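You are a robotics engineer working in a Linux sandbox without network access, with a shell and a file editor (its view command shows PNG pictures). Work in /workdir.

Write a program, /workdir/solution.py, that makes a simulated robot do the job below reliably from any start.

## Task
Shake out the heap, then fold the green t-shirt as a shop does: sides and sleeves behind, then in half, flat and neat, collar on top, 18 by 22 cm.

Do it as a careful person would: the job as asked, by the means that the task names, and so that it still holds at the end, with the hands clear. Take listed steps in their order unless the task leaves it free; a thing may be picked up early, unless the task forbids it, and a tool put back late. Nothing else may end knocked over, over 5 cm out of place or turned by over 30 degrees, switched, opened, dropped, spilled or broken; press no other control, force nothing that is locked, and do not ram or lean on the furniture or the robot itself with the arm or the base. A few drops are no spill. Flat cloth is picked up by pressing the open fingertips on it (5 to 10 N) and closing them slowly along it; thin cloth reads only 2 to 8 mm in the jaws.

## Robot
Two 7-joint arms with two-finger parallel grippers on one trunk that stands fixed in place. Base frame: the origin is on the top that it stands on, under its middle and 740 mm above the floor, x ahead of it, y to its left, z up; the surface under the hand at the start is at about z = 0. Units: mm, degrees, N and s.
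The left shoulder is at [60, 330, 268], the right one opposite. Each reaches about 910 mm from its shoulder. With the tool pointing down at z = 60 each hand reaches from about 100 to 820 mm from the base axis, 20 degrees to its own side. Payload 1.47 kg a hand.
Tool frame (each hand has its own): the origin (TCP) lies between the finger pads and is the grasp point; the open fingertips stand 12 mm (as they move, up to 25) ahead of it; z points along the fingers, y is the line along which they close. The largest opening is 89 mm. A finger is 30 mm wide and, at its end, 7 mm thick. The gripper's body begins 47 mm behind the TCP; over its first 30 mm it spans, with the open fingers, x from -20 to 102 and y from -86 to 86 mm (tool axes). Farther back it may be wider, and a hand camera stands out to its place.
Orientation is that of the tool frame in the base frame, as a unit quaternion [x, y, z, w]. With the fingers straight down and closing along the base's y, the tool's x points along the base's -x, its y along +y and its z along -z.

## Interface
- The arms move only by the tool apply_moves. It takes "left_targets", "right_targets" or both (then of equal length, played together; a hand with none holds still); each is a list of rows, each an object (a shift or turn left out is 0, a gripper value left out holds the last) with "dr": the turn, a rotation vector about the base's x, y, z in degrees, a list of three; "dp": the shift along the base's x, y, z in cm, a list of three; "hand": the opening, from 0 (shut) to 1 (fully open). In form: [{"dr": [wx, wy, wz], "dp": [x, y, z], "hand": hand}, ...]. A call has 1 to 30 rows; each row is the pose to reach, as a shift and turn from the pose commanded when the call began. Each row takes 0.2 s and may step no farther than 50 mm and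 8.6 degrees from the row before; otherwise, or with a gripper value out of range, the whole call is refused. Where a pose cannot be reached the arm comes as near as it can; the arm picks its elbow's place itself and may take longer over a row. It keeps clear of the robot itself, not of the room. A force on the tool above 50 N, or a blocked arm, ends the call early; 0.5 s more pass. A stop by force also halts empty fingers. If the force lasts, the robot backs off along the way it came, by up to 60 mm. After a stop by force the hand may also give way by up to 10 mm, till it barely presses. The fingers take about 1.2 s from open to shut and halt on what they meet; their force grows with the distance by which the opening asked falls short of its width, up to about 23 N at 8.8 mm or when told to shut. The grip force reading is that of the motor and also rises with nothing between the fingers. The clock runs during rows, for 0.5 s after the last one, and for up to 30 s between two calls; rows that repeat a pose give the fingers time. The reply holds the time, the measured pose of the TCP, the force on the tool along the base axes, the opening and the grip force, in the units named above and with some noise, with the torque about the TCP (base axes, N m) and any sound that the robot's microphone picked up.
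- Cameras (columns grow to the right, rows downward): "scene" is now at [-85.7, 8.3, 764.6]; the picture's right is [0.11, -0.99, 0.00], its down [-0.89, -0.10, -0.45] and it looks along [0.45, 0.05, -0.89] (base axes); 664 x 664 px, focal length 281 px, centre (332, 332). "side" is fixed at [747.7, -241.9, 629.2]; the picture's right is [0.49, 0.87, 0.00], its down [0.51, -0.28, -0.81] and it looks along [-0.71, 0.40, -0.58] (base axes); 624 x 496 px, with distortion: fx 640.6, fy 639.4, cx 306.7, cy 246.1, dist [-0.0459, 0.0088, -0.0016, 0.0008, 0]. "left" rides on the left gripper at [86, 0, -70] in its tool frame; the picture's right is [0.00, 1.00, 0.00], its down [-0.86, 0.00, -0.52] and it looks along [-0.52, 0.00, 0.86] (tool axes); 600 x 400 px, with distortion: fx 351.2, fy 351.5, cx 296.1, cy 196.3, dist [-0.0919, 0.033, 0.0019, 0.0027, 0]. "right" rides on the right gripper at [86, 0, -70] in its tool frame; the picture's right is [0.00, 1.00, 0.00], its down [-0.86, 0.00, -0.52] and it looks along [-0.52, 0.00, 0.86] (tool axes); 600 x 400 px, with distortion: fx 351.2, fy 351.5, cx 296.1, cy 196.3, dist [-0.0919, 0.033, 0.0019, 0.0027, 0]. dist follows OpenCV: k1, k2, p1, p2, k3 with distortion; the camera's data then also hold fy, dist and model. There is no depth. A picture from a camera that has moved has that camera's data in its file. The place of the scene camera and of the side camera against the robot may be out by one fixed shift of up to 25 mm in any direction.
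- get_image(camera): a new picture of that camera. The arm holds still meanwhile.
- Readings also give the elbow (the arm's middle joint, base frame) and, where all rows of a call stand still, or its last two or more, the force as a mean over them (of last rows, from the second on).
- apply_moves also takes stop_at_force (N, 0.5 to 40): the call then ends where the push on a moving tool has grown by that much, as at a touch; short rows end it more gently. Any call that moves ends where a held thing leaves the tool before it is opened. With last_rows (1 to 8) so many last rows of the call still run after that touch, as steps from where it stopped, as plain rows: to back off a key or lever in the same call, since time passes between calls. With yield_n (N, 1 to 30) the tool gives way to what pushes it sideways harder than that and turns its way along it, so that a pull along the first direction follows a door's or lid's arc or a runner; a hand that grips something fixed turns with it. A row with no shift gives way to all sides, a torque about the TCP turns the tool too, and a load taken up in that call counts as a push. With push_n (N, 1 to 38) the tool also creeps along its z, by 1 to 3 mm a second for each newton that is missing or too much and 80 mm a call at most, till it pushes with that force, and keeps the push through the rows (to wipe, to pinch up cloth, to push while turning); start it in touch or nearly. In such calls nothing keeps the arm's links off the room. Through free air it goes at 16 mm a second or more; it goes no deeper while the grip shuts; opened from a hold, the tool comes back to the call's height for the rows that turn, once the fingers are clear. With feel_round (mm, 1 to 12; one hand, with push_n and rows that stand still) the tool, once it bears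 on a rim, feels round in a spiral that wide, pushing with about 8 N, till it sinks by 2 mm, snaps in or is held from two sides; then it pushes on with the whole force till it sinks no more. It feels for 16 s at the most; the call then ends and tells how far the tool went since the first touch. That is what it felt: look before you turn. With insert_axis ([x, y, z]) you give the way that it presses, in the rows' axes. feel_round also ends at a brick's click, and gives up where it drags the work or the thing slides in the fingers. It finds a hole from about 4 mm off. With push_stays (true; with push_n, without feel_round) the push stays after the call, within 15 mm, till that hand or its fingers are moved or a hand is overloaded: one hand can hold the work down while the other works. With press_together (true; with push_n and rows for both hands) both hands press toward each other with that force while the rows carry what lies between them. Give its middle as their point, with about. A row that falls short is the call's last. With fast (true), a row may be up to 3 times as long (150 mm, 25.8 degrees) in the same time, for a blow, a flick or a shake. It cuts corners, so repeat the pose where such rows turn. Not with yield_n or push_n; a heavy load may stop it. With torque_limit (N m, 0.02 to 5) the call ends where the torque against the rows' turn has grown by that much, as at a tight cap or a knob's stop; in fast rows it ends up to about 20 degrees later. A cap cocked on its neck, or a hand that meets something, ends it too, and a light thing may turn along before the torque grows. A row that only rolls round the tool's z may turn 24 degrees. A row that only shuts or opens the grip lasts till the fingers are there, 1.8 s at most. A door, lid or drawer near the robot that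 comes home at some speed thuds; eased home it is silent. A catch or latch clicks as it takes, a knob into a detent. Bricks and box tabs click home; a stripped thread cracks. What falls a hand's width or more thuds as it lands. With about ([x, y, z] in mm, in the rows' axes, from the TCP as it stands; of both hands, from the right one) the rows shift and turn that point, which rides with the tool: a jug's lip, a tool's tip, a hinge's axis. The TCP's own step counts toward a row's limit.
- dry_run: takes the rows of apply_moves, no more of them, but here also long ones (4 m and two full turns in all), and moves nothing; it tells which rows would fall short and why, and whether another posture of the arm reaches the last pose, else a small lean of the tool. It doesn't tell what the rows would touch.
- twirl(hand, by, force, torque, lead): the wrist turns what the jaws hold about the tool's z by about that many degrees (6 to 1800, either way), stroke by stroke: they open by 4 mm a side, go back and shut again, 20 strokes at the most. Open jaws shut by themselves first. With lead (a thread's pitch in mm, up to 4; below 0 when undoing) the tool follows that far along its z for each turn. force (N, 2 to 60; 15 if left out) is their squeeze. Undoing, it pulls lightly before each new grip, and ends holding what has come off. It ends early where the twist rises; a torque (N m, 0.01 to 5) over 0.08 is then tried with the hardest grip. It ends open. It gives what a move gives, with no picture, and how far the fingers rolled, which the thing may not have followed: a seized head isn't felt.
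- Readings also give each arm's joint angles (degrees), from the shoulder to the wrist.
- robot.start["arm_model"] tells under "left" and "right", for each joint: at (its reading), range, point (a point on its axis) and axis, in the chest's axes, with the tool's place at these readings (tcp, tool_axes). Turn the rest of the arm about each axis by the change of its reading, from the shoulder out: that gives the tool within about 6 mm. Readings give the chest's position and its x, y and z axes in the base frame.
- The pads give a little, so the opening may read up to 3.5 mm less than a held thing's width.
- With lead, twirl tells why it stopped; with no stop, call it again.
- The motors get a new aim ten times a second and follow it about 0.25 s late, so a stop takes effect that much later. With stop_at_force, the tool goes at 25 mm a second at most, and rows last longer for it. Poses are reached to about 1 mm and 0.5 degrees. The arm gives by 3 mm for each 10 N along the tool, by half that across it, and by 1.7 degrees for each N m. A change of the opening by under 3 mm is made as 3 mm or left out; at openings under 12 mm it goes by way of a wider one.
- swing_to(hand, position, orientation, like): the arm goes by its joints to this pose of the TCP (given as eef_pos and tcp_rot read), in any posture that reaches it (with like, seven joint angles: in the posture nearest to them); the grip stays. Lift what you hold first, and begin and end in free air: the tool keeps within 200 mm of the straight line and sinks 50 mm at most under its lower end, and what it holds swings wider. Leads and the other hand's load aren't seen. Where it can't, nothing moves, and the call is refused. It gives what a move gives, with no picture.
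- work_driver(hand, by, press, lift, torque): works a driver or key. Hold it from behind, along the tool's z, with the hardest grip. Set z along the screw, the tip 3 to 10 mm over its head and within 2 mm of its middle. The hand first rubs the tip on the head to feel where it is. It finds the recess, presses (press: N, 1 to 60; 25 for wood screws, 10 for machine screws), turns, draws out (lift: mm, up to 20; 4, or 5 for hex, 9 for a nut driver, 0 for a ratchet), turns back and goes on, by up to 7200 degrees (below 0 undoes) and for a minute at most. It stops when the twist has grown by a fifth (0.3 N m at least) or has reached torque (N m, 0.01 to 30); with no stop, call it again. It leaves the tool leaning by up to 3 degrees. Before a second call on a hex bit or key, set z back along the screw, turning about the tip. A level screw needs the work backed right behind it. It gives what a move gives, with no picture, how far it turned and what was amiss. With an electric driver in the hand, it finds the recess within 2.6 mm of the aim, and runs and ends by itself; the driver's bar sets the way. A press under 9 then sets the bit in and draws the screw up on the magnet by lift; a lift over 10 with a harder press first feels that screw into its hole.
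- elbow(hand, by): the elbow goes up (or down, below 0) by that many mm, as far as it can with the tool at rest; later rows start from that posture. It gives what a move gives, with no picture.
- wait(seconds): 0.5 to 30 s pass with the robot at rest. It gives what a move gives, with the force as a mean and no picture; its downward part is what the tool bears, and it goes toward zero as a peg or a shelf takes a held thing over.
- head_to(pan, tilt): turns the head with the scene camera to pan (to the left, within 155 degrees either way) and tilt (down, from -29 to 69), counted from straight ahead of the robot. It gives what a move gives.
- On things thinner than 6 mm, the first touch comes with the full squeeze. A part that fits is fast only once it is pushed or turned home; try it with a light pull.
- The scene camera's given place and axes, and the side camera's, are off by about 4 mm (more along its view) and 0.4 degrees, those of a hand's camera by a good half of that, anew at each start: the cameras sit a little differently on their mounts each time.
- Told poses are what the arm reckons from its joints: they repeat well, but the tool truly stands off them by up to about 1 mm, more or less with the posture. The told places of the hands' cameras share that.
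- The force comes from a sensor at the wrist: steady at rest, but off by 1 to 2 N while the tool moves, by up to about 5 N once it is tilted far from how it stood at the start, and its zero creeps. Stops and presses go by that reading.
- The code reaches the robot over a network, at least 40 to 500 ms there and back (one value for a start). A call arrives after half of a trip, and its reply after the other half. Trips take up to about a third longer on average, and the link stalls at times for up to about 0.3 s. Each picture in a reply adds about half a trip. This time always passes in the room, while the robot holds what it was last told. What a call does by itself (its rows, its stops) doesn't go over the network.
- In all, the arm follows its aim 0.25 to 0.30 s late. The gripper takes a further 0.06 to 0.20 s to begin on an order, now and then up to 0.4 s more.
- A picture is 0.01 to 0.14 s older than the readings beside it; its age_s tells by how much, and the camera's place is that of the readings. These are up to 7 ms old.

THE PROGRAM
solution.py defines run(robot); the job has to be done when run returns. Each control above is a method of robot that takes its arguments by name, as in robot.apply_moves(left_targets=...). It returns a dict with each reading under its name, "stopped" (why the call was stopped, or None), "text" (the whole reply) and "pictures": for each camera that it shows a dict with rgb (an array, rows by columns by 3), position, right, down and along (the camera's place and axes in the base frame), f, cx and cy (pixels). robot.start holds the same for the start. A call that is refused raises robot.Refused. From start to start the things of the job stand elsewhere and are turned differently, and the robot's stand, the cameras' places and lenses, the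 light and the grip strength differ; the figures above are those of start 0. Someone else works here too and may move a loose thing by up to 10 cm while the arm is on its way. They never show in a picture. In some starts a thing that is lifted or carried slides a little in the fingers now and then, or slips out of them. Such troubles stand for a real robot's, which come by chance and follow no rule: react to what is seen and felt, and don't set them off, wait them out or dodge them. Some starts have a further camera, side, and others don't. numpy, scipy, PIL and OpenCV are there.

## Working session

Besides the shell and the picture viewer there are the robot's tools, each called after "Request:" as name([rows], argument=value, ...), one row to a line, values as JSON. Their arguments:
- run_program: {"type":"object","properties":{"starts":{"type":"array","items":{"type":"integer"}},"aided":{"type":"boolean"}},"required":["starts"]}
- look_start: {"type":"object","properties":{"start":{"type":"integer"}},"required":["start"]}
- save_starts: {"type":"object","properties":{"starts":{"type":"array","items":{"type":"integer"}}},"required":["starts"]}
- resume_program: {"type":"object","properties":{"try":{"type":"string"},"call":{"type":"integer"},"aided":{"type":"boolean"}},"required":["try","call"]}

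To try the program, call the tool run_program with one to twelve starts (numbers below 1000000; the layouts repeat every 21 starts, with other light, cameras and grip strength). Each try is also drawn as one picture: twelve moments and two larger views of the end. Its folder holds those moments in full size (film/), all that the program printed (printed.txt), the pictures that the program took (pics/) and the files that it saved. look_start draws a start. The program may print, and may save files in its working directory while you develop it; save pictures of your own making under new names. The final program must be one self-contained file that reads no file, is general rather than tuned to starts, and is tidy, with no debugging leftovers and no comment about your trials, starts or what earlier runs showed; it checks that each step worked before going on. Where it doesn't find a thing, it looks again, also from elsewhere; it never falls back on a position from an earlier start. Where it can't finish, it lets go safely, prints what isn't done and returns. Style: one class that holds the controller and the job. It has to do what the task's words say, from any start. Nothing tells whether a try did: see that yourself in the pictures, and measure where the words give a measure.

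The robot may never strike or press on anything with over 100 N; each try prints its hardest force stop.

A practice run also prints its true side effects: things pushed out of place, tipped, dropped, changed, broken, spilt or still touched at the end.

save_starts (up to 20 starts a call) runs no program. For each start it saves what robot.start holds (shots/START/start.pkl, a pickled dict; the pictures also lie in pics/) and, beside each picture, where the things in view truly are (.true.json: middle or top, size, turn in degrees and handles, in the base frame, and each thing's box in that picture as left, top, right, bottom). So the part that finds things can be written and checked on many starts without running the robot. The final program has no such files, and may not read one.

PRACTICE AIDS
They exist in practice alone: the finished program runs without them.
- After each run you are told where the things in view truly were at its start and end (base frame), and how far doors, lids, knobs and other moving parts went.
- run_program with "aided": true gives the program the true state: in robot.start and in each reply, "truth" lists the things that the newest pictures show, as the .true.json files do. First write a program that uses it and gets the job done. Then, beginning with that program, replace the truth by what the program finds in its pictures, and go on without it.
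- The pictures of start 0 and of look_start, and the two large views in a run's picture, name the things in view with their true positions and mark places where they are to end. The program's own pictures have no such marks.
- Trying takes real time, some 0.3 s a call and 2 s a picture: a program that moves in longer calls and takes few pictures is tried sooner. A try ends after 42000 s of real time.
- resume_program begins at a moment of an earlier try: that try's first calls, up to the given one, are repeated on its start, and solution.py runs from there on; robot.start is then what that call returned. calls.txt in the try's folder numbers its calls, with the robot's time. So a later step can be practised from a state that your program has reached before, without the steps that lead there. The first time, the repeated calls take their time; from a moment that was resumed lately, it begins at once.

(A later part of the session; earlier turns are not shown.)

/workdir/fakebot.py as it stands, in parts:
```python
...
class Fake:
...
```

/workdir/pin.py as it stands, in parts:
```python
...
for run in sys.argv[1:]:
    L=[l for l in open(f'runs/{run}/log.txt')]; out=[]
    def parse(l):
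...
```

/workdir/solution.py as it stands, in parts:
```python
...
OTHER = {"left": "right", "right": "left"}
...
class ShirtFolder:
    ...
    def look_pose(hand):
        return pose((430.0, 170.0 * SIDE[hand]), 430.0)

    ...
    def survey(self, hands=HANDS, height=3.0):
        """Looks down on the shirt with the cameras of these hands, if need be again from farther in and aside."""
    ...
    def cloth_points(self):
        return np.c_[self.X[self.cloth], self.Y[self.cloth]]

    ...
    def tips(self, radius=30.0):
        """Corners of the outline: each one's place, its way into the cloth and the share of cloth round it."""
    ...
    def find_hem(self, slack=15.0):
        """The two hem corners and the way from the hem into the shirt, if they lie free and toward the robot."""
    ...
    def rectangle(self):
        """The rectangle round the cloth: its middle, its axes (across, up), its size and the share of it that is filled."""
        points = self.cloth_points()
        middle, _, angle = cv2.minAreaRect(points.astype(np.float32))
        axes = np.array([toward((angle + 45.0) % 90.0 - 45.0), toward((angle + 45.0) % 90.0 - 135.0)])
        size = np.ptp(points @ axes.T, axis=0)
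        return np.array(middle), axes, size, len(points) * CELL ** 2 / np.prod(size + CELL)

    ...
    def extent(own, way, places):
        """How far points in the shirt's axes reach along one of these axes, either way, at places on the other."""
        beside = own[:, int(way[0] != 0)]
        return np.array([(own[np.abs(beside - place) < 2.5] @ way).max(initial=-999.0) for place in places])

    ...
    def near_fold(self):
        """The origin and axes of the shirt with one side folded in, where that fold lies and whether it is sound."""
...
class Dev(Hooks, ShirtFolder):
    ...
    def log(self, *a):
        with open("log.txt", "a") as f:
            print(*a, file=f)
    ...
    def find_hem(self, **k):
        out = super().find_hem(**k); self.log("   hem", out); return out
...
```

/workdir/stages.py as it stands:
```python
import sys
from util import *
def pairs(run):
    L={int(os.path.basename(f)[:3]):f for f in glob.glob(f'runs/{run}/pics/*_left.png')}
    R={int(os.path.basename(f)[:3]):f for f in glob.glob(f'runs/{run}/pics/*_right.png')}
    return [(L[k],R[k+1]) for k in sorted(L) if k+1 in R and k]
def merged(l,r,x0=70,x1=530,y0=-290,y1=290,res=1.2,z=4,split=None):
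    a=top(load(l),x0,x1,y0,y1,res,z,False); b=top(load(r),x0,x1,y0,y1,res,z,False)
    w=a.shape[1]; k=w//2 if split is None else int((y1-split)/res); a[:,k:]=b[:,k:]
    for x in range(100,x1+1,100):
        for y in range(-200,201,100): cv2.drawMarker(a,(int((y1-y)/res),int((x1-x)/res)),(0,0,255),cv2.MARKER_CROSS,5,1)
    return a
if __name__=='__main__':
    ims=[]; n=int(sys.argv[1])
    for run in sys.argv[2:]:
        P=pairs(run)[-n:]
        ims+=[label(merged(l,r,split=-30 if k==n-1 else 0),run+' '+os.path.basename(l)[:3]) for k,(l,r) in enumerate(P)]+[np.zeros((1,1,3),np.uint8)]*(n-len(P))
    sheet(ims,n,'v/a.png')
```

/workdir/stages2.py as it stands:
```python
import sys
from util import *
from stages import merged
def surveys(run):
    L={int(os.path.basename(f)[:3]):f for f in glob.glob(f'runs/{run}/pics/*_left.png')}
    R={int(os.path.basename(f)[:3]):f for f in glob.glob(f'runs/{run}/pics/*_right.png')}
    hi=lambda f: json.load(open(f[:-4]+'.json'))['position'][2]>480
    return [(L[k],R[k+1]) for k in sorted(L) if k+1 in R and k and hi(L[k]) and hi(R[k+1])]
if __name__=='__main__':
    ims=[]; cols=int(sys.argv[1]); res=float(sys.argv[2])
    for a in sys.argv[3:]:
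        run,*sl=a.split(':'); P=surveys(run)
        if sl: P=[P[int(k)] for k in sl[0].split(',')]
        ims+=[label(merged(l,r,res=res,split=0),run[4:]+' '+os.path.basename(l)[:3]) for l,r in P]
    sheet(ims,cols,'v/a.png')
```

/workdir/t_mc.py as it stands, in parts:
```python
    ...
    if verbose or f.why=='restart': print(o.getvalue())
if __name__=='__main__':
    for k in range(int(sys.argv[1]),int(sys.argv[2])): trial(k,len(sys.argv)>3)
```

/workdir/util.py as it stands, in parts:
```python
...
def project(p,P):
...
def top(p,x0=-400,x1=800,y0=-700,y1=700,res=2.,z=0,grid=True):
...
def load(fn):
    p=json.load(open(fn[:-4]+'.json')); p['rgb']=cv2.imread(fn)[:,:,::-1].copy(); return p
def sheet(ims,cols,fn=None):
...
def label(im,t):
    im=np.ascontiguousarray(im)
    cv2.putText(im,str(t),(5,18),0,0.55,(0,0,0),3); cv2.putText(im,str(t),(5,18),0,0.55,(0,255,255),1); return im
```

View /workdir/v/a.png

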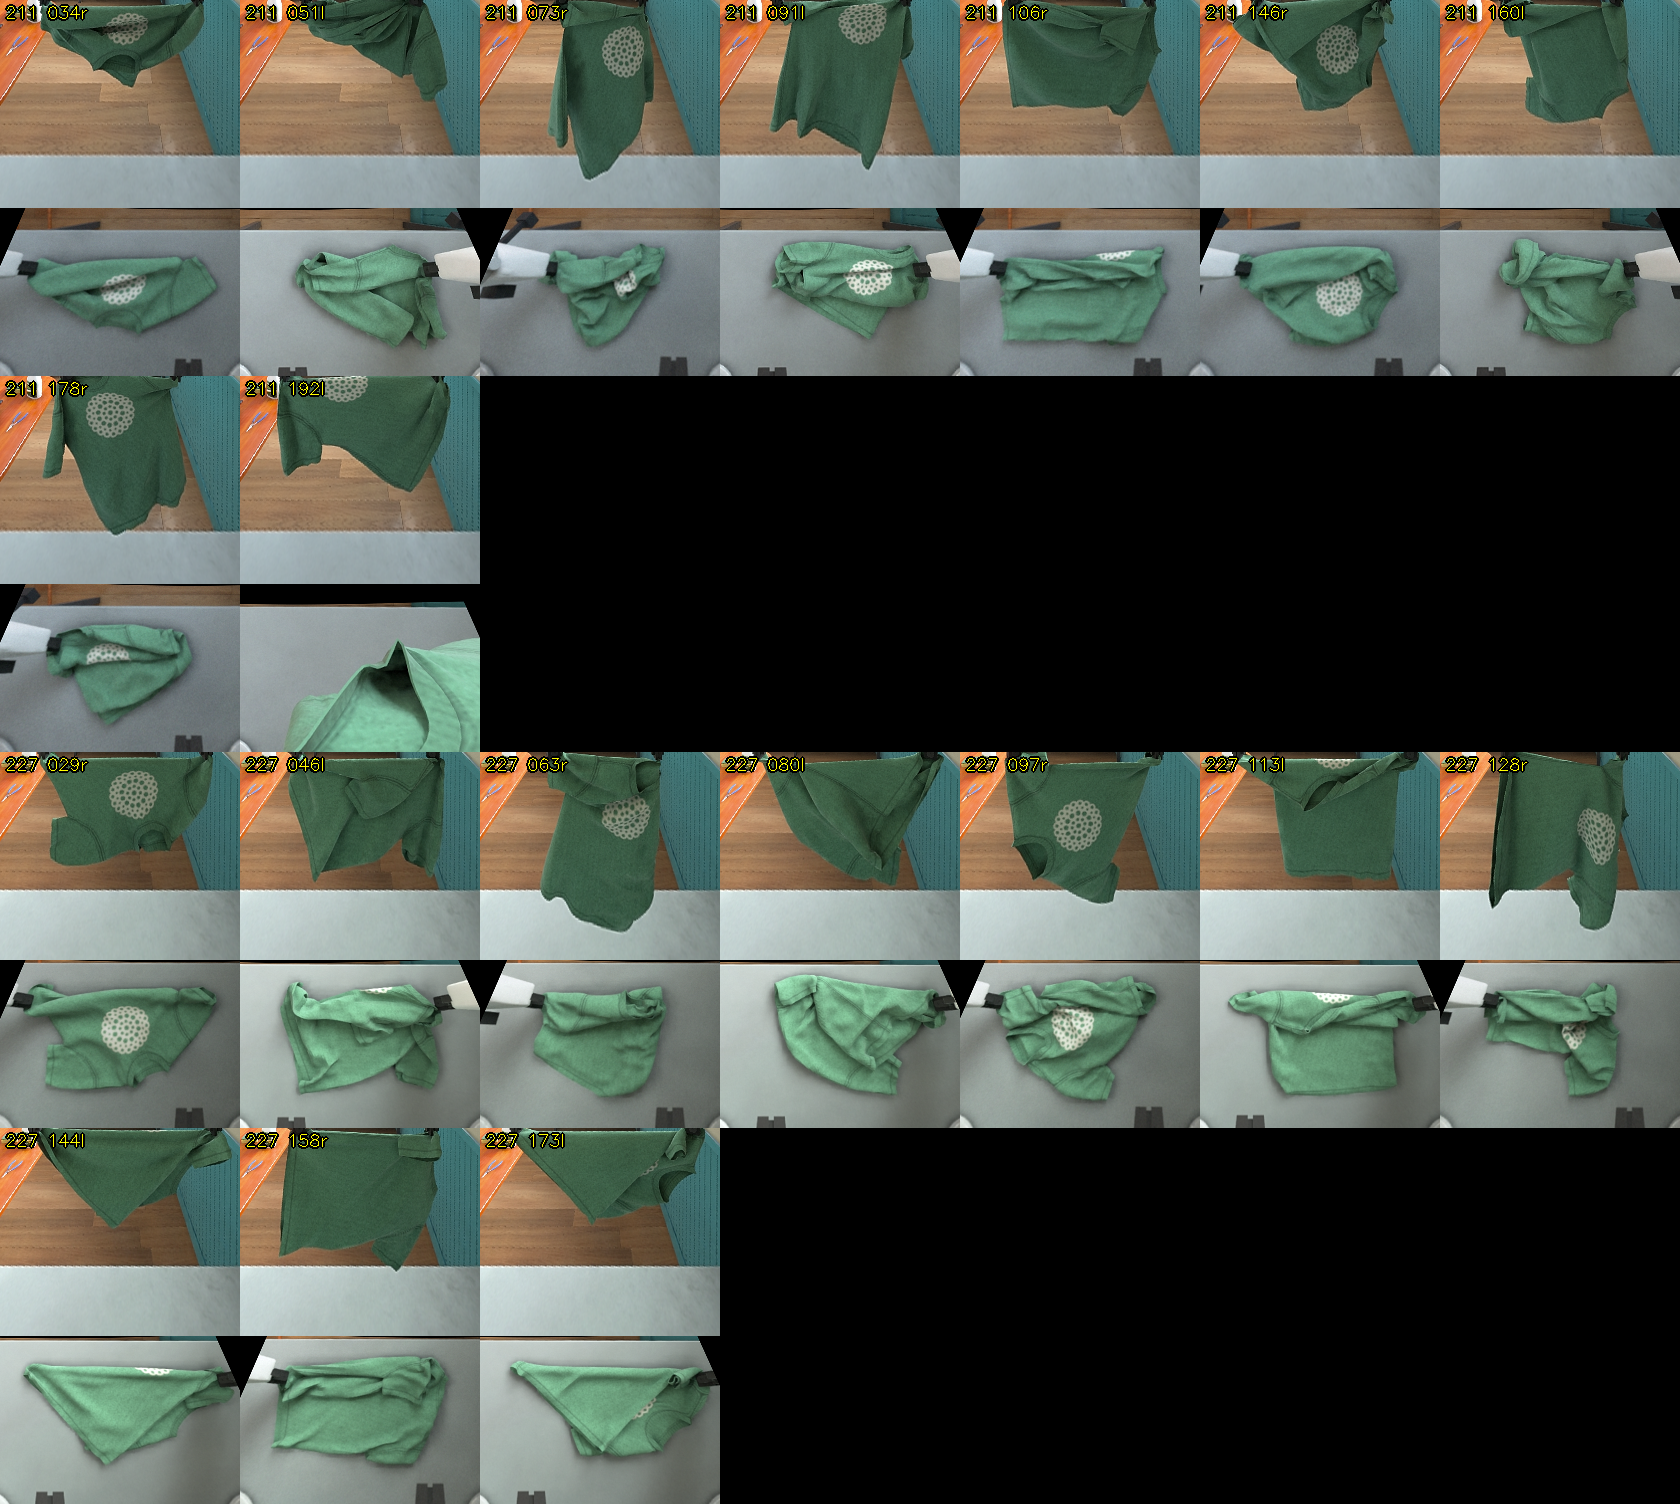

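```bash
cd /workdir && cat shots/0/pics/000_left.true.json 2>/dev/null | tr -d ' \n' | head -c 1500; echo; cat t_hem.py; grep -n -B8 "PUT DOWN" runs/014_start211/log.txt | cut -c1-250
```

```text
{"time_s":0.0,"things":[{"name":"greent-shirt","centre":[300.0,16.0,28.0],"corners":[[178.0,49.0,8.0],[310.0,-83.0,38.0],[401.0,-48.0,13.0],[301.0,128.0,11.0]],"top_z":73.0,"own_corners":[[365.0,7.0,2.0],[325.0,90.0,2.0],[291.0,113.0,1.0],[355.0,-59.0,1.0]],"lies_open":0.2,"neck":[199.0,23.0,2.0],"box":[61,-15,266,117]}]}
import sys,re,ast,pickle
from util import *
import solution as S
from fakebot import Fake
class V(S.ShirtFolder):
    def withdraw(s,h): pass
    def picture(s,c): return dict(load(s.files[c]),name=c)
out=[]
for run in sorted(os.listdir('runs')):
    if run[:3] not in sys.argv[1].split(','): continue
    f=V(Fake(0)); f.aim={h:f.look_pose(h) for h in S.HANDS}
    fs=sorted(glob.glob(f'runs/{run}/pics/*.png')); fs=[x for x in fs if not os.path.basename(x).startswith('000') and 'side' not in x]
    hi=lambda x:'scene' not in x and abs(json.load(open(x[:-4]+'.json'))['position'][2]-524)<8
    f.files={'left':fs[0],'right':fs[1]}
    try: f.survey()
    except Exception as e: print(run,e); continue
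    for k,x in enumerate(fs[2:-1],2):
        if not('scene' in fs[k-1] and hi(x)) or (hi(fs[k+1]) and 'right' in fs[k+1] and int(os.path.basename(fs[k+1])[:3])-int(os.path.basename(x)[:3])==1): continue
        h=os.path.basename(x)[4:-4]; f.files={h:x}
        try: f.survey([h])
        except S.Trouble: continue
        out.append((run,x,f.cloth.copy(),f.seen.copy(),f.print.copy(),f.table_end))
pickle.dump(out,open('v/trailed.pkl','wb')); print(len(out))
104-   held {'left': {1}, 'right': set()} low 3 span 352
105-trail_from_both apply real 84 t 178.4   l [189, 177, 322, -60, 29, -14] F[-0.9, 0.5, -0.3] w2.8 el[-37, 321, 549] r [188, -177, 322, 0, 29, 14] F[0.3, 1.1, -0.1] w3.2 el[-49, -299, 543]
106-trail_from_both apply real 139 t 182.5   l [365, 176, 30, 0, 20, 12] F[-0.5, -0.5, 0.7] w2.8 el[152, 322, 551] r [364, -177, 30, 0, 20, -12] F[-0.3, 1.2, 0.7] w3.2 el[150, -320, 552]
107-release        apply real 68 t 184.7   l [364, 176, 30, 0, 20, 12] F[-0.5, 0.2, 0.6] w2.8 el[152, 322, 551] r [374, -188, 70, 0, 20, -12] F[-0.1, 0.3, 0.5] w40.5 el[125, -319, 558]
108-withdraw       apply real 51 t 186.6   l [364, 177, 30, 0, 20, 12] F[-0.5, 0.3, 0.6] w2.8 el[152, 322, 551] r [429, -171, 430, 0, 0, 0] F[-0.2, 0.3, -0.1] w0.0 el[51, -304, 564]
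109-   truth right [[237, 176, 2], [357, 177, 37], [323, -121, 19], [226, -117, 6]] [346.0, -204.0, 2.0] 0.55 49.0 [[181, 191], [182, -146], [410, -208], [386, 177]]
110-   hem None
111-   pinch {'right': [191.0, 181.0, 0.0, 44.0, 0.0, 0.0, 38.0]}
112:   PUT DOWN {'gather': True} the arms have too little room for a move
```

```bash
cd /workdir && cat > t_hem.py <<'EOF'
# trailed views with truth -> v/trailed.pkl
import sys,re,ast,pickle
from util import *
import solution as S
from fakebot import Fake
class V(S.ShirtFolder):
    def withdraw(s,h): pass
    def travel(s,*a,**k): pass
    def picture(s,c): return dict(load(s.files[c]),name=c)
num=lambda x:int(os.path.basename(x)[:3])
out=[]
for run in sorted(os.listdir('runs')):
    if run[:3] not in sys.argv[1].split(','): continue
    f=V(Fake(0)); f.aim={h:f.look_pose(h) for h in S.HANDS}
    fs=[x for x in sorted(glob.glob(f'runs/{run}/pics/*.png')) if num(x)]
    drop=set()
    for k in range(2,len(fs)):
        if ('side' in fs[k] or 'scene' in fs[k]) and num(fs[k])-num(fs[k-2])==2 and 'left' in fs[k-2]: drop|={k-1,k-2}
    fs=[x for k,x in enumerate(fs) if k not in drop]
    T=[];H=[];last=None;hang=None
    for l in open(f'runs/{run}/log.txt'):
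        m=re.match(r'   truth (\w+) (\[\[.*?\]\]) (\[.*?\])',l)
        if m: T.append((m[1],np.array(ast.literal_eval(m[2]),float),np.array(ast.literal_eval(m[3]),float),last,hang))
        elif l.startswith('   hanging'): d=[float(v) for v in re.findall(r'\d+\.\d+',l)]
        elif l.startswith('   held'): hang=(d[0],float(l.split()[-1]),ast.literal_eval(l[8:l.index(' low')].replace('set()','[]')),d[1])
        else:
            m=re.findall(r'([lr]) \[([^\]]*)\] F',l)
            if len(m)==2: last={h:np.array(p.split(','),float) for h,(_,p) in zip(S.HANDS,m)}
    ok=[os.path.basename(x)[4:-4]==t[0] for x,t in zip(fs,T)]
    n=ok.index(False) if False in ok else len(ok)
    if n<len(fs): print(run,'aligned',n,'of',len(fs))
    fs=fs[:n]
    hi=lambda x:'scene' not in x and 'side' not in x and abs(json.load(open(x[:-4]+'.json'))['position'][2]-524)<8
    if len(fs)<3: continue
    f.files={'left':fs[0],'right':fs[1]}
    try: f.survey()
    except Exception as e: print(run,e); continue
    for k,x in enumerate(fs[2:],2):
        if not hi(x) or any(0<=j<len(fs) and abs(num(fs[j])-num(x))==1 for j in (k-1,k+1)): continue
        h=os.path.basename(x)[4:-4]; f.files={h:x}
        try: f.survey([h])
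        except S.Trouble: continue
        out.append(dict(run=run,file=x,cloth=f.cloth.copy(),seen=f.seen.copy(),print=f.print.copy(),end=f.table_end,hand=h,C=T[k][1],neck=T[k][2],aim=T[k][3],hang=T[k][4] if 'scene' in fs[k-1] else None,scene=fs[k-1]))
pickle.dump(out,open('v/trailed.pkl','wb')); print(len(out),sum(o['hang'] is not None for o in out))
EOF
timeout 560 python t_hem.py 008,009,012,013,014
```

```text
008_start0 aligned 20 of 21
008_start12 aligned 31 of 32
008_start14 aligned 29 of 30
008_start3 aligned 27 of 28
008_start9 aligned 27 of 28
009_start107 aligned 44 of 47
221 170
```

```bash
cd /workdir && cat > t_hem6.py <<'EOF'
import pickle,sys
from util import *
import solution as S
from fakebot import Fake
f=S.ShirtFolder(Fake(0)); D=pickle.load(open('v/trailed.pkl','rb')); ims=[]
def setup(o):
    f.cloth,f.seen,f.print,f.table_end=o['cloth'],o['seen'],o['print'],o['end']; f.aim=dict(f.aim)
    k=S.OTHER[o['hand']]; f.aim[k]=np.r_[o['aim'][k],0]; f.holds=lambda h,*a:h==k
if __name__=='__main__':
  for o in D:
    if not o['hang']: continue
    setup(o); depth,span,held,_=o['hang']; C=o['C']
    ss=len({2,3}&(set(held['left'])|set(held['right'])))==2
    free=abs(np.linalg.norm(C[0]-C[1])-305)<45 and max(C[0,0],C[1,0])<300
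    got=f.find_hem(slack=12. if span>395 else 0.)
    right=got and min(max(np.linalg.norm(got[0]-C[i,:2]),np.linalg.norm(got[1]-C[1-i,:2])) for i in (0,1))<40
    if ss or free or got:
        tag='OK' if right else 'FALSE' if got else 'MISS' if free else 'ss'
        print(o['run'],o['file'][-14:],tag,depth,span,held)
        if tag!='OK':
            im=top(load(o['file']),120,510,-280,280,1.6,4,False); label(im,o['run'][2:].replace('start','')+' '+os.path.basename(o['file'])[:3]+' %s s%d d%d'%(tag,span,depth))
            for p,_,sh in f.tips(): c=(int((280-p[1])/1.6),int((510-p[0])/1.6)); cv2.circle(im,c,3,(0,0,255),-1); cv2.putText(im,'%.2f'%sh,c,0,.4,(0,0,255),1)
            for p in C[:2]: cv2.circle(im,(int((280-p[1])/1.6),int((510-p[0])/1.6)),5,(255,0,0),1)
            ims.append(im)
  sheet(ims,5,'v/a.png')
EOF
python t_hem6.py
```

```text
008_start12 /094_right.png OK 300.0 453.0 {'left': {2}, 'right': {3}}
008_start14 s/102_left.png OK 270.0 447.0 {'left': {3}, 'right': {2}}
008_start3 s/037_left.png ss 165.0 435.0 {'left': {1, 2}, 'right': {3}}
008_start3 /086_right.png OK 309.0 439.0 {'left': {2}, 'right': {3}}
008_start9 /088_right.png OK 348.0 406.0 {'left': {2}, 'right': {3}}
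009_start106 s/036_left.png OK 318.0 461.0 {'left': {2}, 'right': {3}}
009_start106 s/139_left.png OK 366.0 464.0 {'left': {2}, 'right': {3}}
009_start106 s/276_left.png OK 336.0 412.0 {'left': {2}, 'right': {3}}
009_start109 s/036_left.png OK 285.0 436.0 {'left': {2}, 'right': {3}}
009_start110 s/038_left.png ss 195.0 444.0 {'left': {1, 2}, 'right': {3}}
009_start110 s/090_left.png OK 360.0 464.0 {'left': {3}, 'right': {2}}
009_start112 s/052_left.png OK 282.0 464.0 {'left': {2}, 'right': {3}}
009_start112 /182_right.png OK 315.0 385.0 {'left': {3}, 'right': {2}}
009_start115 /037_right.png ss 186.0 414.0 {'left': {1, 2}, 'right': {3}}
012_start120 /132_right.png OK 282.0 444.0 {'left': {2}, 'right': {3}}
012_start120 s/162_left.png OK 285.0 461.0 {'left': {2}, 'right': {3}}
012_start120 s/192_left.png OK 285.0 438.0 {'left': {2}, 'right': {3}}
012_start121 /036_right.png ss 162.0 413.0 {'left': {1, 2}, 'right': {3}}
012_start122 s/148_left.png OK 462.0 239.0 {'left': [], 'right': {3}}
012_start123 s/071_left.png OK 354.0 454.0 {'left': {2}, 'right': {3}}
012_start124 s/066_left.png OK 288.0 404.0 {'left': {2}, 'right': {3}}
012_start125 s/074_left.png OK 342.0 464.0 {'left': {3}, 'right': {2}}
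013_start127 /035_right.png ss 165.0 411.0 {'left': {1, 2}, 'right': {3}}
013_start130 /053_right.png ss 216.0 319.0 {'left': {2}, 'right': {3}}
013_start130 s/103_left.png OK 333.0 464.0 {'left': {3}, 'right': {2}}
013_start150 /035_right.png OK 270.0 445.0 {'left': {2}, 'right': {3}}
013_start153 /070_right.png OK 327.0 464.0 {'left': {2}, 'right': {3}}
013_start153 s/193_left.png OK 330.0 464.0 {'left': {3}, 'right': {2}}
013_start158 /087_right.png OK 321.0 405.0 {'left': {2}, 'right': {3}}
013_start167 /176_right.png OK 294.0 435.0 {'left': {3}, 'right': {2}}
014_start211 /040_right.png ss 180.0 397.0 {'left': {2}, 'right': {3}}
014_start215 s/147_left.png OK 357.0 445.0 {'left': {2}, 'right': {3}}
014_start216 s/070_left.png OK 291.0 444.0 {'left': {3}, 'right': {2}}
014_start218 /070_right.png OK 324.0 456.0 {'left': {3}, 'right': {2}}
014_start221 /035_right.png ss 195.0 430.0 {'left': {1, 2}, 'right': {3}}
014_start221 /071_right.png FALSE 306.0 400.0 {'left': {0}, 'right': []}
014_start221 /119_right.png OK 294.0 433.0 {'left': {3}, 'right': {2}}
014_start227 s/119_left.png ss 285.0 441.0 {'left': {2}, 'right': {3}}
```

View /workdir/v/a.png

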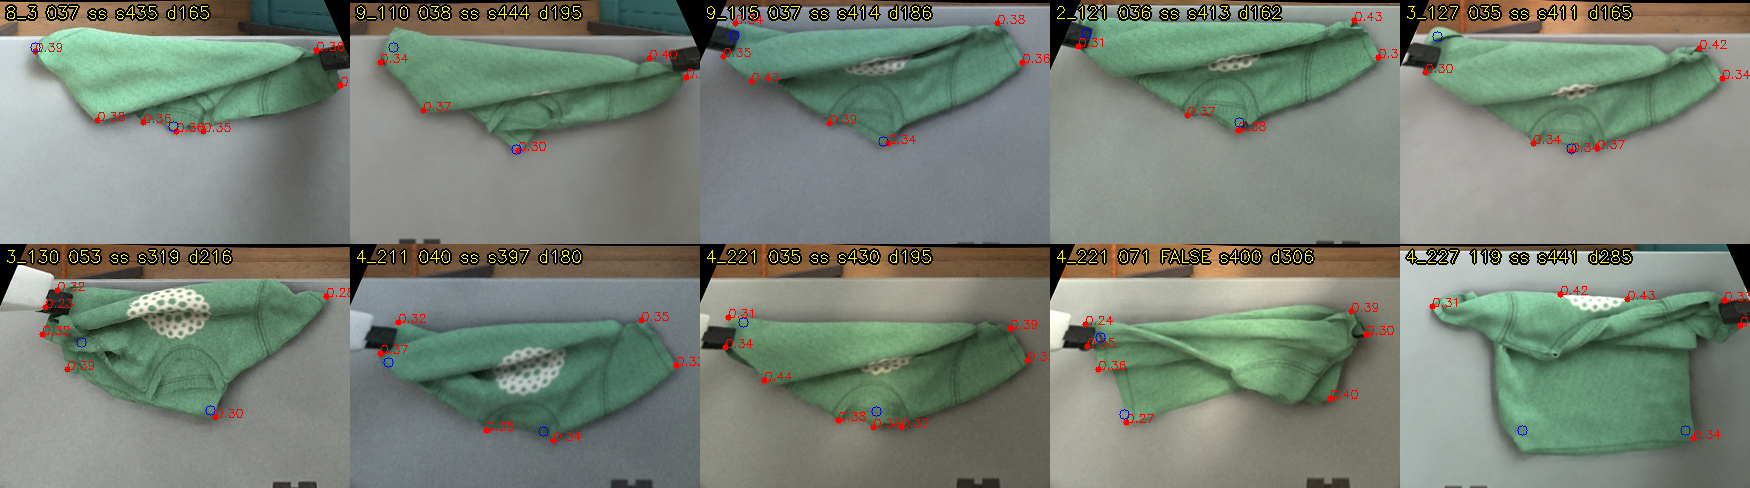

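```bash
cd /workdir && cat > t_trans.py <<'EOF'
import pickle,collections,numpy as np
D=[o for o in pickle.load(open('v/trailed.pkl','rb')) if o['run'][:3]>='012' or o['run'][:3]=='009']
def kind(s):
    s=set(s); return 'X' if not s else 'B' if len(s)>1 else 'S' if s&{2,3} else 'H'
def state(o):
    d,sp,h,_=o['hang']; r=o['hand']; k='left' if r=='right' else 'right'
    a,b=kind(h[k]),kind(h[r]); t=a+b.lower()
    if {a,b}=={'S','H'}: t+='/diag' if (min(h[k])+min(h[r]))%2==0 else '/side'
    return t
T=collections.defaultdict(collections.Counter); dims=collections.defaultdict(list)
for o,n in zip(D,D[1:]):
    if o['hang']: dims[state(o)].append((int(o['hang'][1]),int(o['hang'][0])))
    if o['run']==n['run'] and n['hang']:
        T[state(o) if o['hang'] else 'first'][state(n)]+=1
for k,v in sorted(T.items(),key=lambda kv:-sum(kv[1].values())): print(k,sum(v.values()),dict(v),'\n     ',sorted(dims[k]))
EOF
python t_trans.py
```

```text
first 41 {'Ss': 8, 'Bx': 2, 'Xh': 6, 'Hx': 6, 'Sb': 1, 'Sh/diag': 3, 'Xs': 3, 'Bs': 4, 'Hs/diag': 6, 'Xx': 2} 
      []
Hx 15 {'Hs/diag': 1, 'Sh/diag': 4, 'Hh': 8, 'Sh/side': 2} 
      [(288, 255), (351, 234), (351, 273), (352, 252), (356, 297), (369, 315), (377, 228), (400, 306), (415, 240), (416, 222), (428, 234), (433, 270), (438, 249), (452, 183), (454, 231), (459, 243), (464, 237), (464, 291)]
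Hs/diag 14 {'Sh/side': 8, 'Xh': 5, 'Sx': 1} 
      [(286, 216), (304, 291), (417, 249), (426, 300), (431, 315), (434, 264), (438, 330), (440, 306), (443, 300), (443, 333), (454, 222), (464, 255), (464, 261), (464, 288), (464, 318)]
Xh 13 {'Hx': 7, 'Xh': 1, 'Sx': 4, 'Bx': 1} 
      [(336, 237), (346, 261), (349, 285), (366, 291), (388, 336), (405, 285), (406, 339), (419, 261), (429, 270), (433, 222), (448, 216), (451, 336), (453, 216), (458, 231)]
Sh/diag 13 {'Xs': 2, 'Ss': 6, 'Hs/side': 4, 'Hs/diag': 1} 
      [(240, 348), (436, 285), (447, 348), (456, 231), (461, 270), (464, 207), (464, 216), (464, 222), (464, 249), (464, 273), (464, 294), (464, 318), (464, 318), (464, 339)]
Sh/side 10 {'Ss': 9, 'Xs': 1} 
      [(214, 303), (288, 498), (296, 447), (319, 489), (320, 375), (323, 474), (325, 465), (326, 399), (329, 381), (331, 402), (343, 384), (365, 405), (369, 345)]
Sx 8 {'Hs/diag': 4, 'Ss': 2, 'Xs': 2} 
      [(206, 414), (239, 462), (256, 429), (268, 414), (288, 270), (294, 414), (349, 330), (416, 297), (420, 318)]
Hh 7 {'Sh/side': 2, 'Sh/diag': 3, 'Xh': 2} 
      [(241, 414), (243, 405), (261, 363), (268, 402), (277, 408), (280, 447), (283, 345), (286, 339)]
Xs 6 {'Hx': 4, 'Xx': 1, 'Sx': 1} 
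      [(283, 384), (284, 363), (295, 399), (305, 429), (331, 240), (334, 390), (351, 279), (366, 246), (374, 222)]
Hs/side 5 {'Sh/diag': 5} 
      [(295, 411), (325, 507), (329, 354), (335, 372), (344, 324), (344, 438), (357, 384)]
Ss 5 {'Hs/diag': 3, 'Hs/side': 2} 
      [(319, 216), (385, 315), (397, 180), (404, 288), (405, 321), (412, 336), (433, 294), (435, 294), (436, 285), (438, 285), (441, 285), (444, 282), (444, 291), (445, 270), (445, 357), (454, 354), (456, 324), (461, 285), (461, 318), (464, 282), (464, 327), (464, 330), (464, 333), (464, 342), (464, 360), (464, 366)]
Bs 4 {'Hb': 3, 'Xb': 1} 
      [(411, 165), (413, 162), (414, 186), (430, 195)]
Xx 4 {'Xx': 1, 'Sx': 3} 
      [(284, 396), (309, 321), (405, 363), (448, 189)]
Sb 3 {'Ss': 1, 'Hs/side': 1, 'Xs': 1} 
      [(315, 264), (338, 399), (444, 195)]
Bx 2 {'Sb': 2} 
      [(326, 231), (347, 279), (391, 324)]
Hb 1 {'Sh/side': 1} 
      [(264, 267), (276, 255), (277, 342)]
Xb 1 {'Hx': 1} 
      [(299, 309)]
```

```bash
cd /workdir && grep -h "strip?" runs/01[23]_*/printed.txt | head -20; python - <<'EOF'
from stages2 import *
for r in sorted(os.listdir('runs')):
    if r[:3] in('012','013'): print(r,[os.path.basename(l)[:3] for l,_ in surveys(r)])
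EOF
python stages2.py 7 2.3 012_start120 012_start122 012_start123 012_start124 012_start125 013_start153 013_start158 013_start167
```

```text
strip? [176. 443.] 0.93
strip? [182. 435.] 0.93
strip? [186. 439.] 0.93
strip? [185. 432.] 0.91
strip? [201. 198.] 0.92
012_start120 ['005', '136', '165', '195']
012_start121 ['005', '115', '208']
012_start122 ['005', '025', '152', '171']
012_start123 ['005', '075', '097', '114', '129', '155', '157']
012_start124 ['005', '032', '070', '093', '109', '123', '138', '166', '168', '188', '190', '193']
012_start125 ['005', '078', '099', '118', '130', '146', '171', '173', '195', '197', '200']
013_start127 ['005', '064', '146', '149', '154']
013_start130 ['005', '023', '198', '201', '205', '208', '212']
013_start150 ['005', '039', '062', '065', '070', '073', '078']
013_start153 ['005', '074', '099', '107', '113']
013_start158 ['005', '091', '113', '129', '147', '163', '165', '173']
013_start167 ['005', '183']
```

View /workdir/v/a.png

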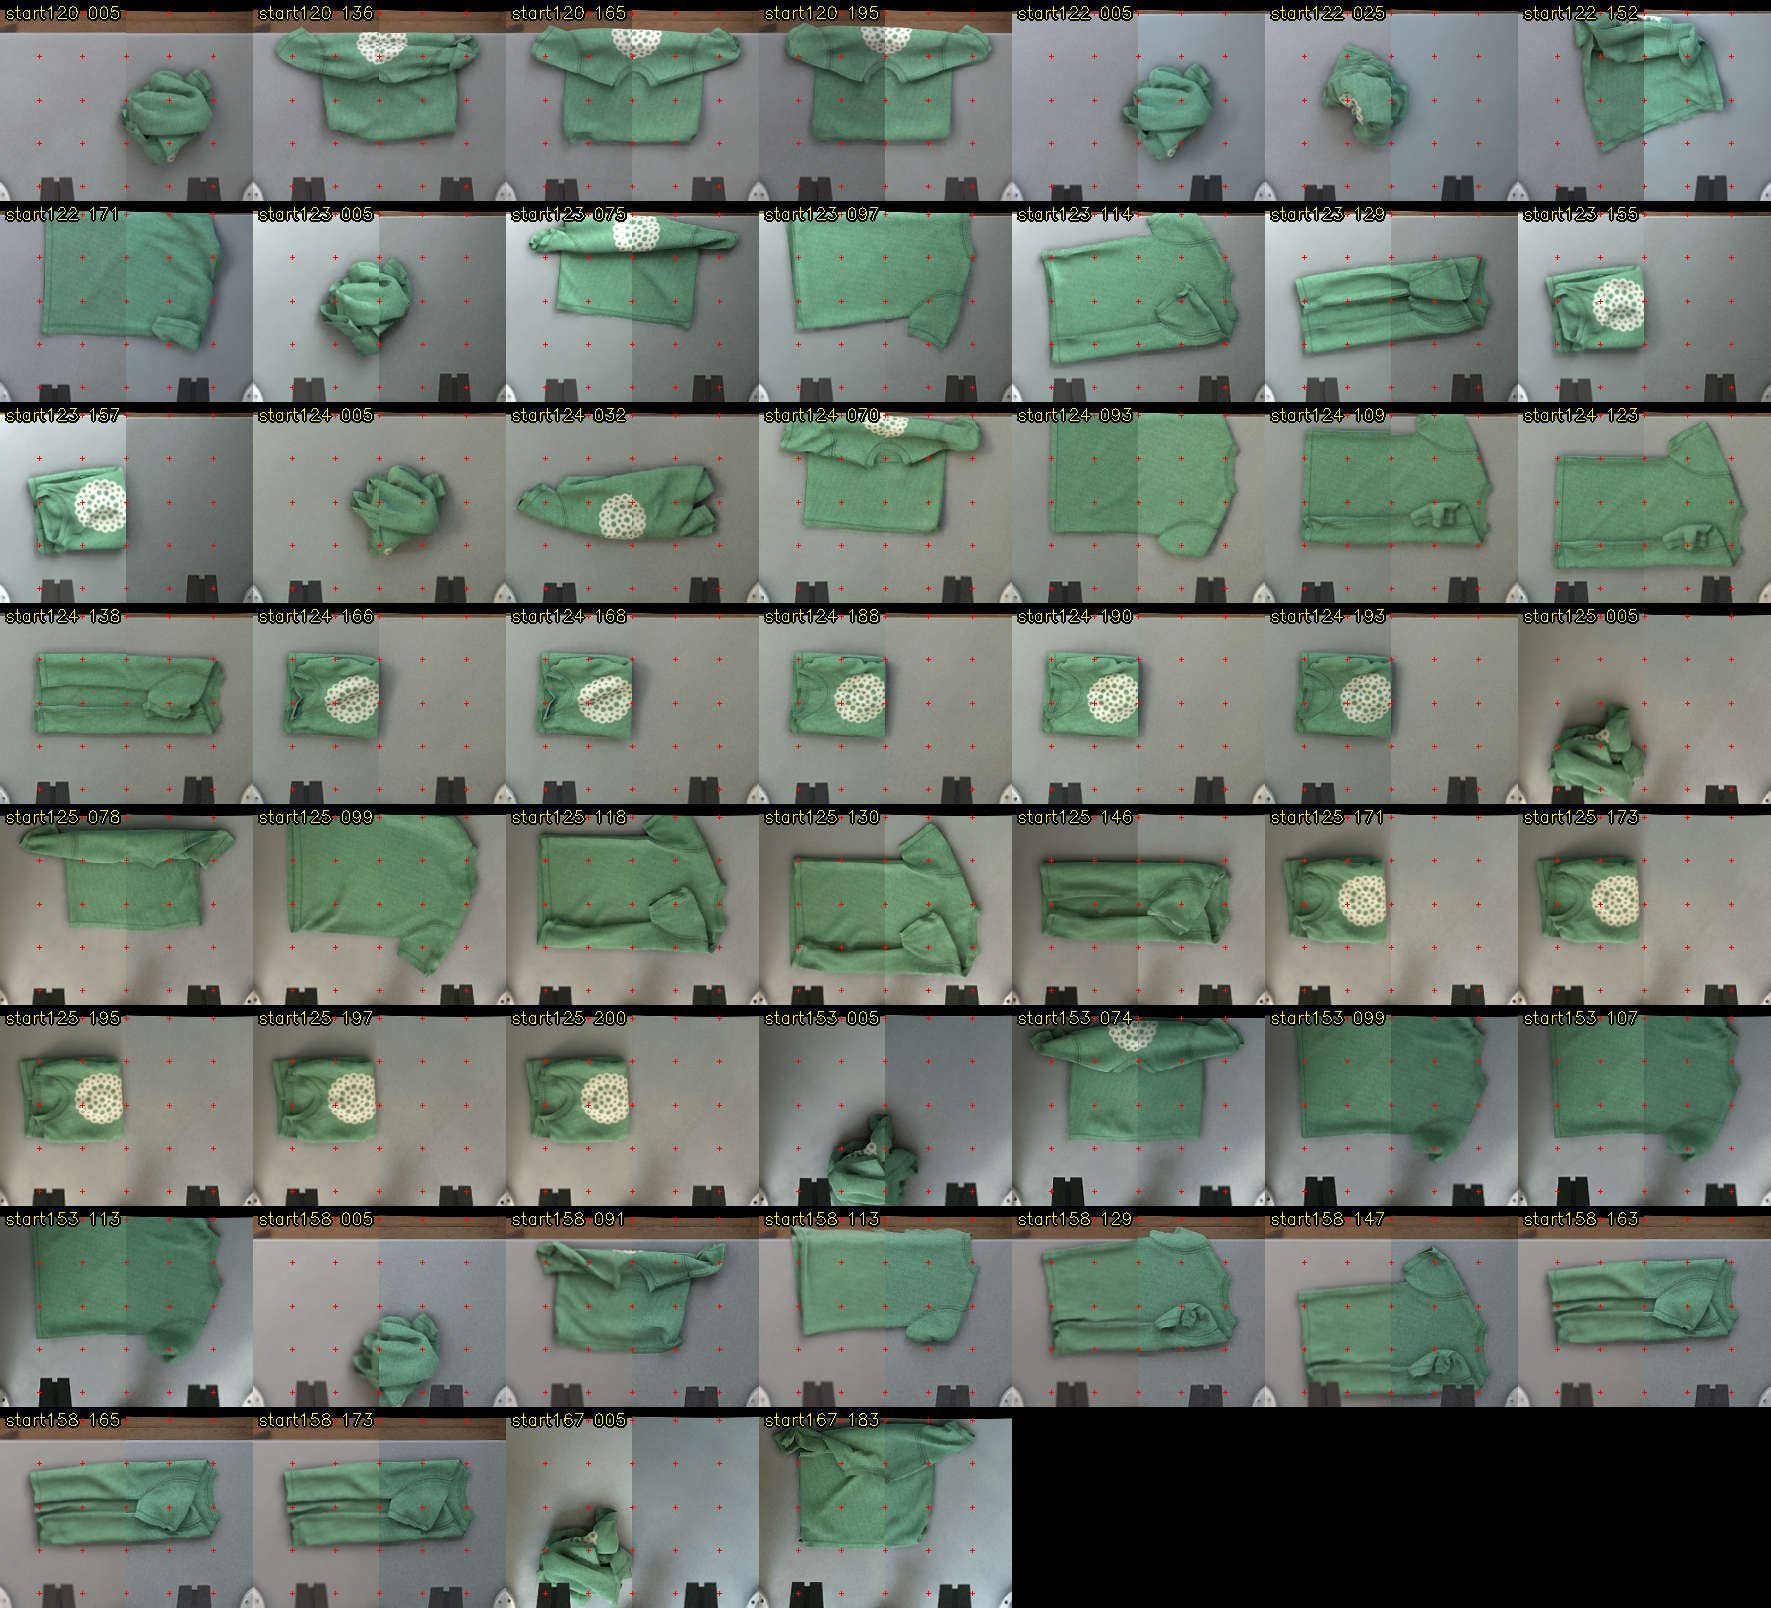

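```bash
cd /workdir && cat > t_strip.py <<'EOF'
from util import *
import solution as S, io, contextlib
from fakebot import Fake
np.set_printoptions(linewidth=200,suppress=True,precision=0)
class V(S.ShirtFolder):
    def withdraw(s,h): pass
    def travel(s,*a,**k): pass
    def picture(s,c): return dict(load(s.files[c]),name=c)
def look(f,run,n,h=3.):
    f.files={'left':f'runs/{run}/pics/{n:03d}_left.png','right':f'runs/{run}/pics/{n+1:03d}_right.png'}; f.survey(height=h)
def fresh(run):
    f=V(Fake(0)); f.aim={h:f.look_pose(h) for h in S.HANDS}; look(f,run,5); return f
if __name__=='__main__':
  for run,a,b,c in (('012_start123',114,129,155),('012_start124',123,138,166),('012_start125',130,146,171),('013_start158',147,163,None),('014_start215',201,215,237),('014_start221',176,191,213),('014_start216',128,145,168),('014_start218',128,144,None)):
    f=fresh(run); look(f,run,a)
    with contextlib.redirect_stdout(io.StringIO()): o,ax,edge,_=f.near_fold()
    own=(f.cloth_points()-o)@ax.T; up=own[own[:,1]>233]; tip=up[np.argsort(up@(1,.5))[-6:]].mean(0)
    look(f,run,b,10.); m,ax,size,fill=f.rectangle(); own=(f.cloth_points()-m)@ax.T; ups=np.arange(-190,191,38.)
    far,near=f.extent(own,(1,0),ups),-f.extent(own,(-1,0),ups)
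    print(run,'edge',round(edge),'tip',tip,'strip',size,'\n   width',far-near,'centre',(far+near)/2)
    if c:
        for h in (12.,22.):
            look(f,run,c,h); print('   packet',h,f.rectangle()[2],end='')
        print()
EOF
python t_strip.py
```

```text
012_start123 edge -100 tip [197. 359.] strip [173. 436.] 
   width [168. 172. 170. 170. 168. 166. 168. 164. 166. 163. 155.] centre [-1. -0.  1.  0.  1.  1.  1. -1. -3. -3.  1.]
   packet 12.0 [181. 213.]   packet 22.0 [179. 202.]
012_start124 edge -87 tip [240. 340.] strip [178. 432.] 
   width [174. 174. 176. 176. 178. 176. 174. 170. 170. 170. 166.] centre [ 2.  2.  1.  1.  0.  1.  0. -2. -4. -4. -6.]
   packet 12.0 [184. 208.]   packet 22.0 [181. 199.]
012_start125 edge -102 tip [240. 329.] strip [183. 439.] 
   width [166. 174. 176. 178. 178. 178. 176. 176. 180. 180. 174.] centre [-1. -2. -1. -1. -0.  1.  1.  2.  1. -0. -2.]
   packet 12.0 [197. 221.]   packet 22.0 [193. 217.]
013_start158 edge -94 tip [234. 319.] strip [181. 434.] 
   width [166. 168. 172. 178. 180. 178. 176. 174. 172. 174. 168.] centre [-6. -4. -2. -1.  0. -0. -1. -2. -1. -1. -0.]
014_start215 edge -101 tip [251. 318.] strip [175. 432.] 
   width [164. 162. 164. 168. 168. 172. 172. 172. 172. 174. 166.] centre [-4. -3. -2. -2.  0.  0.  0.  0.  1. -1.  4.]
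   packet 12.0 [185. 211.]   packet 22.0 [181. 210.]
014_start221 edge -84 tip [254. 314.] strip [179. 430.] 
   width [176. 176. 172. 170. 172. 170. 168. 166. 166. 162. 156.] centre [ 1.  0. -0. -2. -2. -4. -5. -3. -4. -5. -6.]
   packet 12.0 [203. 210.]   packet 22.0 [197. 201.]
014_start216 edge -82 tip [238. 320.] strip [182. 436.] 
   width [176. 180. 180. 178. 176. 174. 176. 176. 176. 174. 164.] centre [ 3.  1. -1. -2. -3. -4. -3. -3. -3. -4. -7.]
   packet 12.0 [208. 212.]   packet 22.0 [207. 208.]
014_start218 edge -90 tip [203. 355.] strip [204. 426.] 
   width [162. 170. 172. 178. 182. 184. 186. 190. 192. 198. 186.] centre [ 5.  3.  0. -3. -5. -6. -7. -7. -6. -3. -7.]
```

```bash
cd /workdir && python - <<'EOF'
from util import *
ims=[]
def crop(f,c,w=300):
    p=load(f); u,v=project(p,np.array([c],float))[0]; im=p['rgb'][:,:,::-1]
    im=cv2.copyMakeBorder(im,w,w,w,w,0); u,v=int(u)+w,int(v)+w
    return label(cv2.resize(im[v-w*2//5:v+w*2//5,u-w//2:u+w//2],(400,320),interpolation=cv2.INTER_CUBIC),f[9:17]+os.path.basename(f))
for r,b in (('215',215),('221',191),('216',145),('218',144)):
    d=f'runs/014_start{r}/pics/'
    s=[f for f in sorted(glob.glob(d+'*.png')) if ('side' in f or 'scene' in f) and int(os.path.basename(f)[:3])<b][-1]; n=int(os.path.basename(s)[:3])
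    ims+=[crop(s,(310,-120,20),300 if 'side' in s else 130),label(cv2.resize(cv2.imread(d+f'{n-1}_right.png'),(480,320)),'hand'),label(top(load(d+f'{b+1}_right.png'),200,440,-260,40,.75,15,True),r)]
sheet(ims,3,'v/a.png')
EOF
for r in 215 221 216 218; do grep -A3 "^fold_side" runs/014_start$r/log.txt | grep -E "^(fold_side|release|   truth)" | tail -4 | cut -c1-220; echo; done
```

```text
fold_side      apply real 133 t 346.2   l [452, 202, 10, -86, 0, 0] F[-0.1, 0.0, 0.1] w3.1 el[164, 307, 546] r [551, -94, 10, 94, -16, 0] F[-0.6, 0.1, -0.1] w2.5 el[223, -277, 511]
fold_side      apply real 270 t 350.2   l [309, 192, 13, -86, -12, -8] F[0.0, -0.2, 0.0] w3.1 el[29, 306, 563] r [250, -115, 30, 94, -12, 8] F[-0.2, 0.1, -0.1] w2.5 el[3, -316, 560]
   truth side [[258, 207, 10], [307, 194, 22], [252, -120, 28], [319, -105, 17]] [339.0, -201.0, 2.0] 0.49 46.0 [[211, 204], [239, -196], [393, -212], [366, 226]]
release        apply real 103 t 352.4   l [280, 191, 53, -86, -6, -9] F[0.2, -0.4, -0.2] w28.3 el[-27, 341, 552] r [220, -116, 70, 94, -10, 9] F[-0.2, 0.1, -0.3] w27.7 el[-44, -361, 545]

fold_side      apply real 198 t 299.4   l [469, 183, 10, -91, 0, 0] F[-0.2, -0.4, -0.3] w2.4 el[181, 308, 539] r [551, -122, 10, 89, -16, 0] F[0.1, -1.1, -0.3] w2.4 el[220, -292, 516]
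fold_side      apply real 283 t 302.9   l [377, 184, 13, -91, -12, -8] F[0.1, -0.7, 0.2] w2.4 el[100, 307, 562] r [287, -119, 31, 89, -12, 8] F[0.1, -1.1, -0.3] w2.4 el[27, -302, 563]
   truth side [[316, 194, 14], [374, 199, 24], [296, -114, 24], [308, -168, 7]] [342.0, -228.0, 2.0] 0.5 44.0 [[237, 197], [264, -216], [406, -216], [416, 207]]
release        apply real 156 t 306.6   l [347, 185, 53, -91, -12, -8] F[0.2, -0.4, -0.1] w28.3 el[25, 324, 564] r [257, -118, 70, 89, -12, 8] F[0.2, -1.0, -0.2] w28.3 el[-33, -341, 551]

fold_side      apply real 54 t 205.9   l [466, 190, 10, -90, 0, 0] F[-0.2, -0.1, 0.0] w2.4 el[175, 301, 541] r [546, -109, 10, 89, -16, 0] F[0.5, -0.4, -0.3] w2.8 el[224, -295, 514]
fold_side      apply real 103 t 209.4   l [382, 191, 14, -90, -12, -8] F[0.4, 0.0, 0.5] w2.4 el[102, 309, 562] r [296, -107, 30, 90, -12, 8] F[1.0, -0.1, -0.6] w2.8 el[42, -295, 563]
   truth side [[317, 199, 7], [383, 208, 16], [295, -118, 40], [304, -163, 6]] [331.0, -219.0, 2.0] 0.52 48.0 [[402, -202], [420, 212], [246, 213], [248, -202]]
release        apply real 54 t 212.1   l [352, 192, 53, -90, -12, -8] F[-0.2, 0.0, 0.5] w28.4 el[31, 331, 564] r [266, -106, 71, 90, -12, 8] F[0.5, 0.0, -0.1] w27.6 el[-24, -328, 553]

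fold_side      apply real 48 t 205.4   l [478, 191, 10, -90, 0, 0] F[-0.1, 0.4, -0.1] w2.4 el[184, 304, 538] r [516, -142, 10, 90, -16, 0] F[0.0, 0.4, 0.5] w2.7 el[196, -295, 531]
fold_side      apply real 60 t 208.3   l [348, 191, 13, -90, -12, -8] F[0.7, 0.4, -0.1] w2.4 el[73, 309, 565] r [309, -143, 31, 90, -12, 8] F[0.7, 0.1, 0.7] w2.7 el[34, -306, 564]
   truth side [[325, 194, 6], [346, 199, 23], [310, -154, 29], [295, -132, 4]] [317.0, -208.0, 2.0] 0.52 44.0 [[252, 222], [239, -199], [424, -181], [405, 215]]
release        apply real 51 t 211.0   l [318, 191, 53, -90, -12, -8] F[0.1, 0.4, -0.1] w28.6 el[-8, 335, 558] r [279, -142, 70, 90, -12, 8] F[0.5, 1.1, 0.7] w27.9 el[-31, -344, 551]
```

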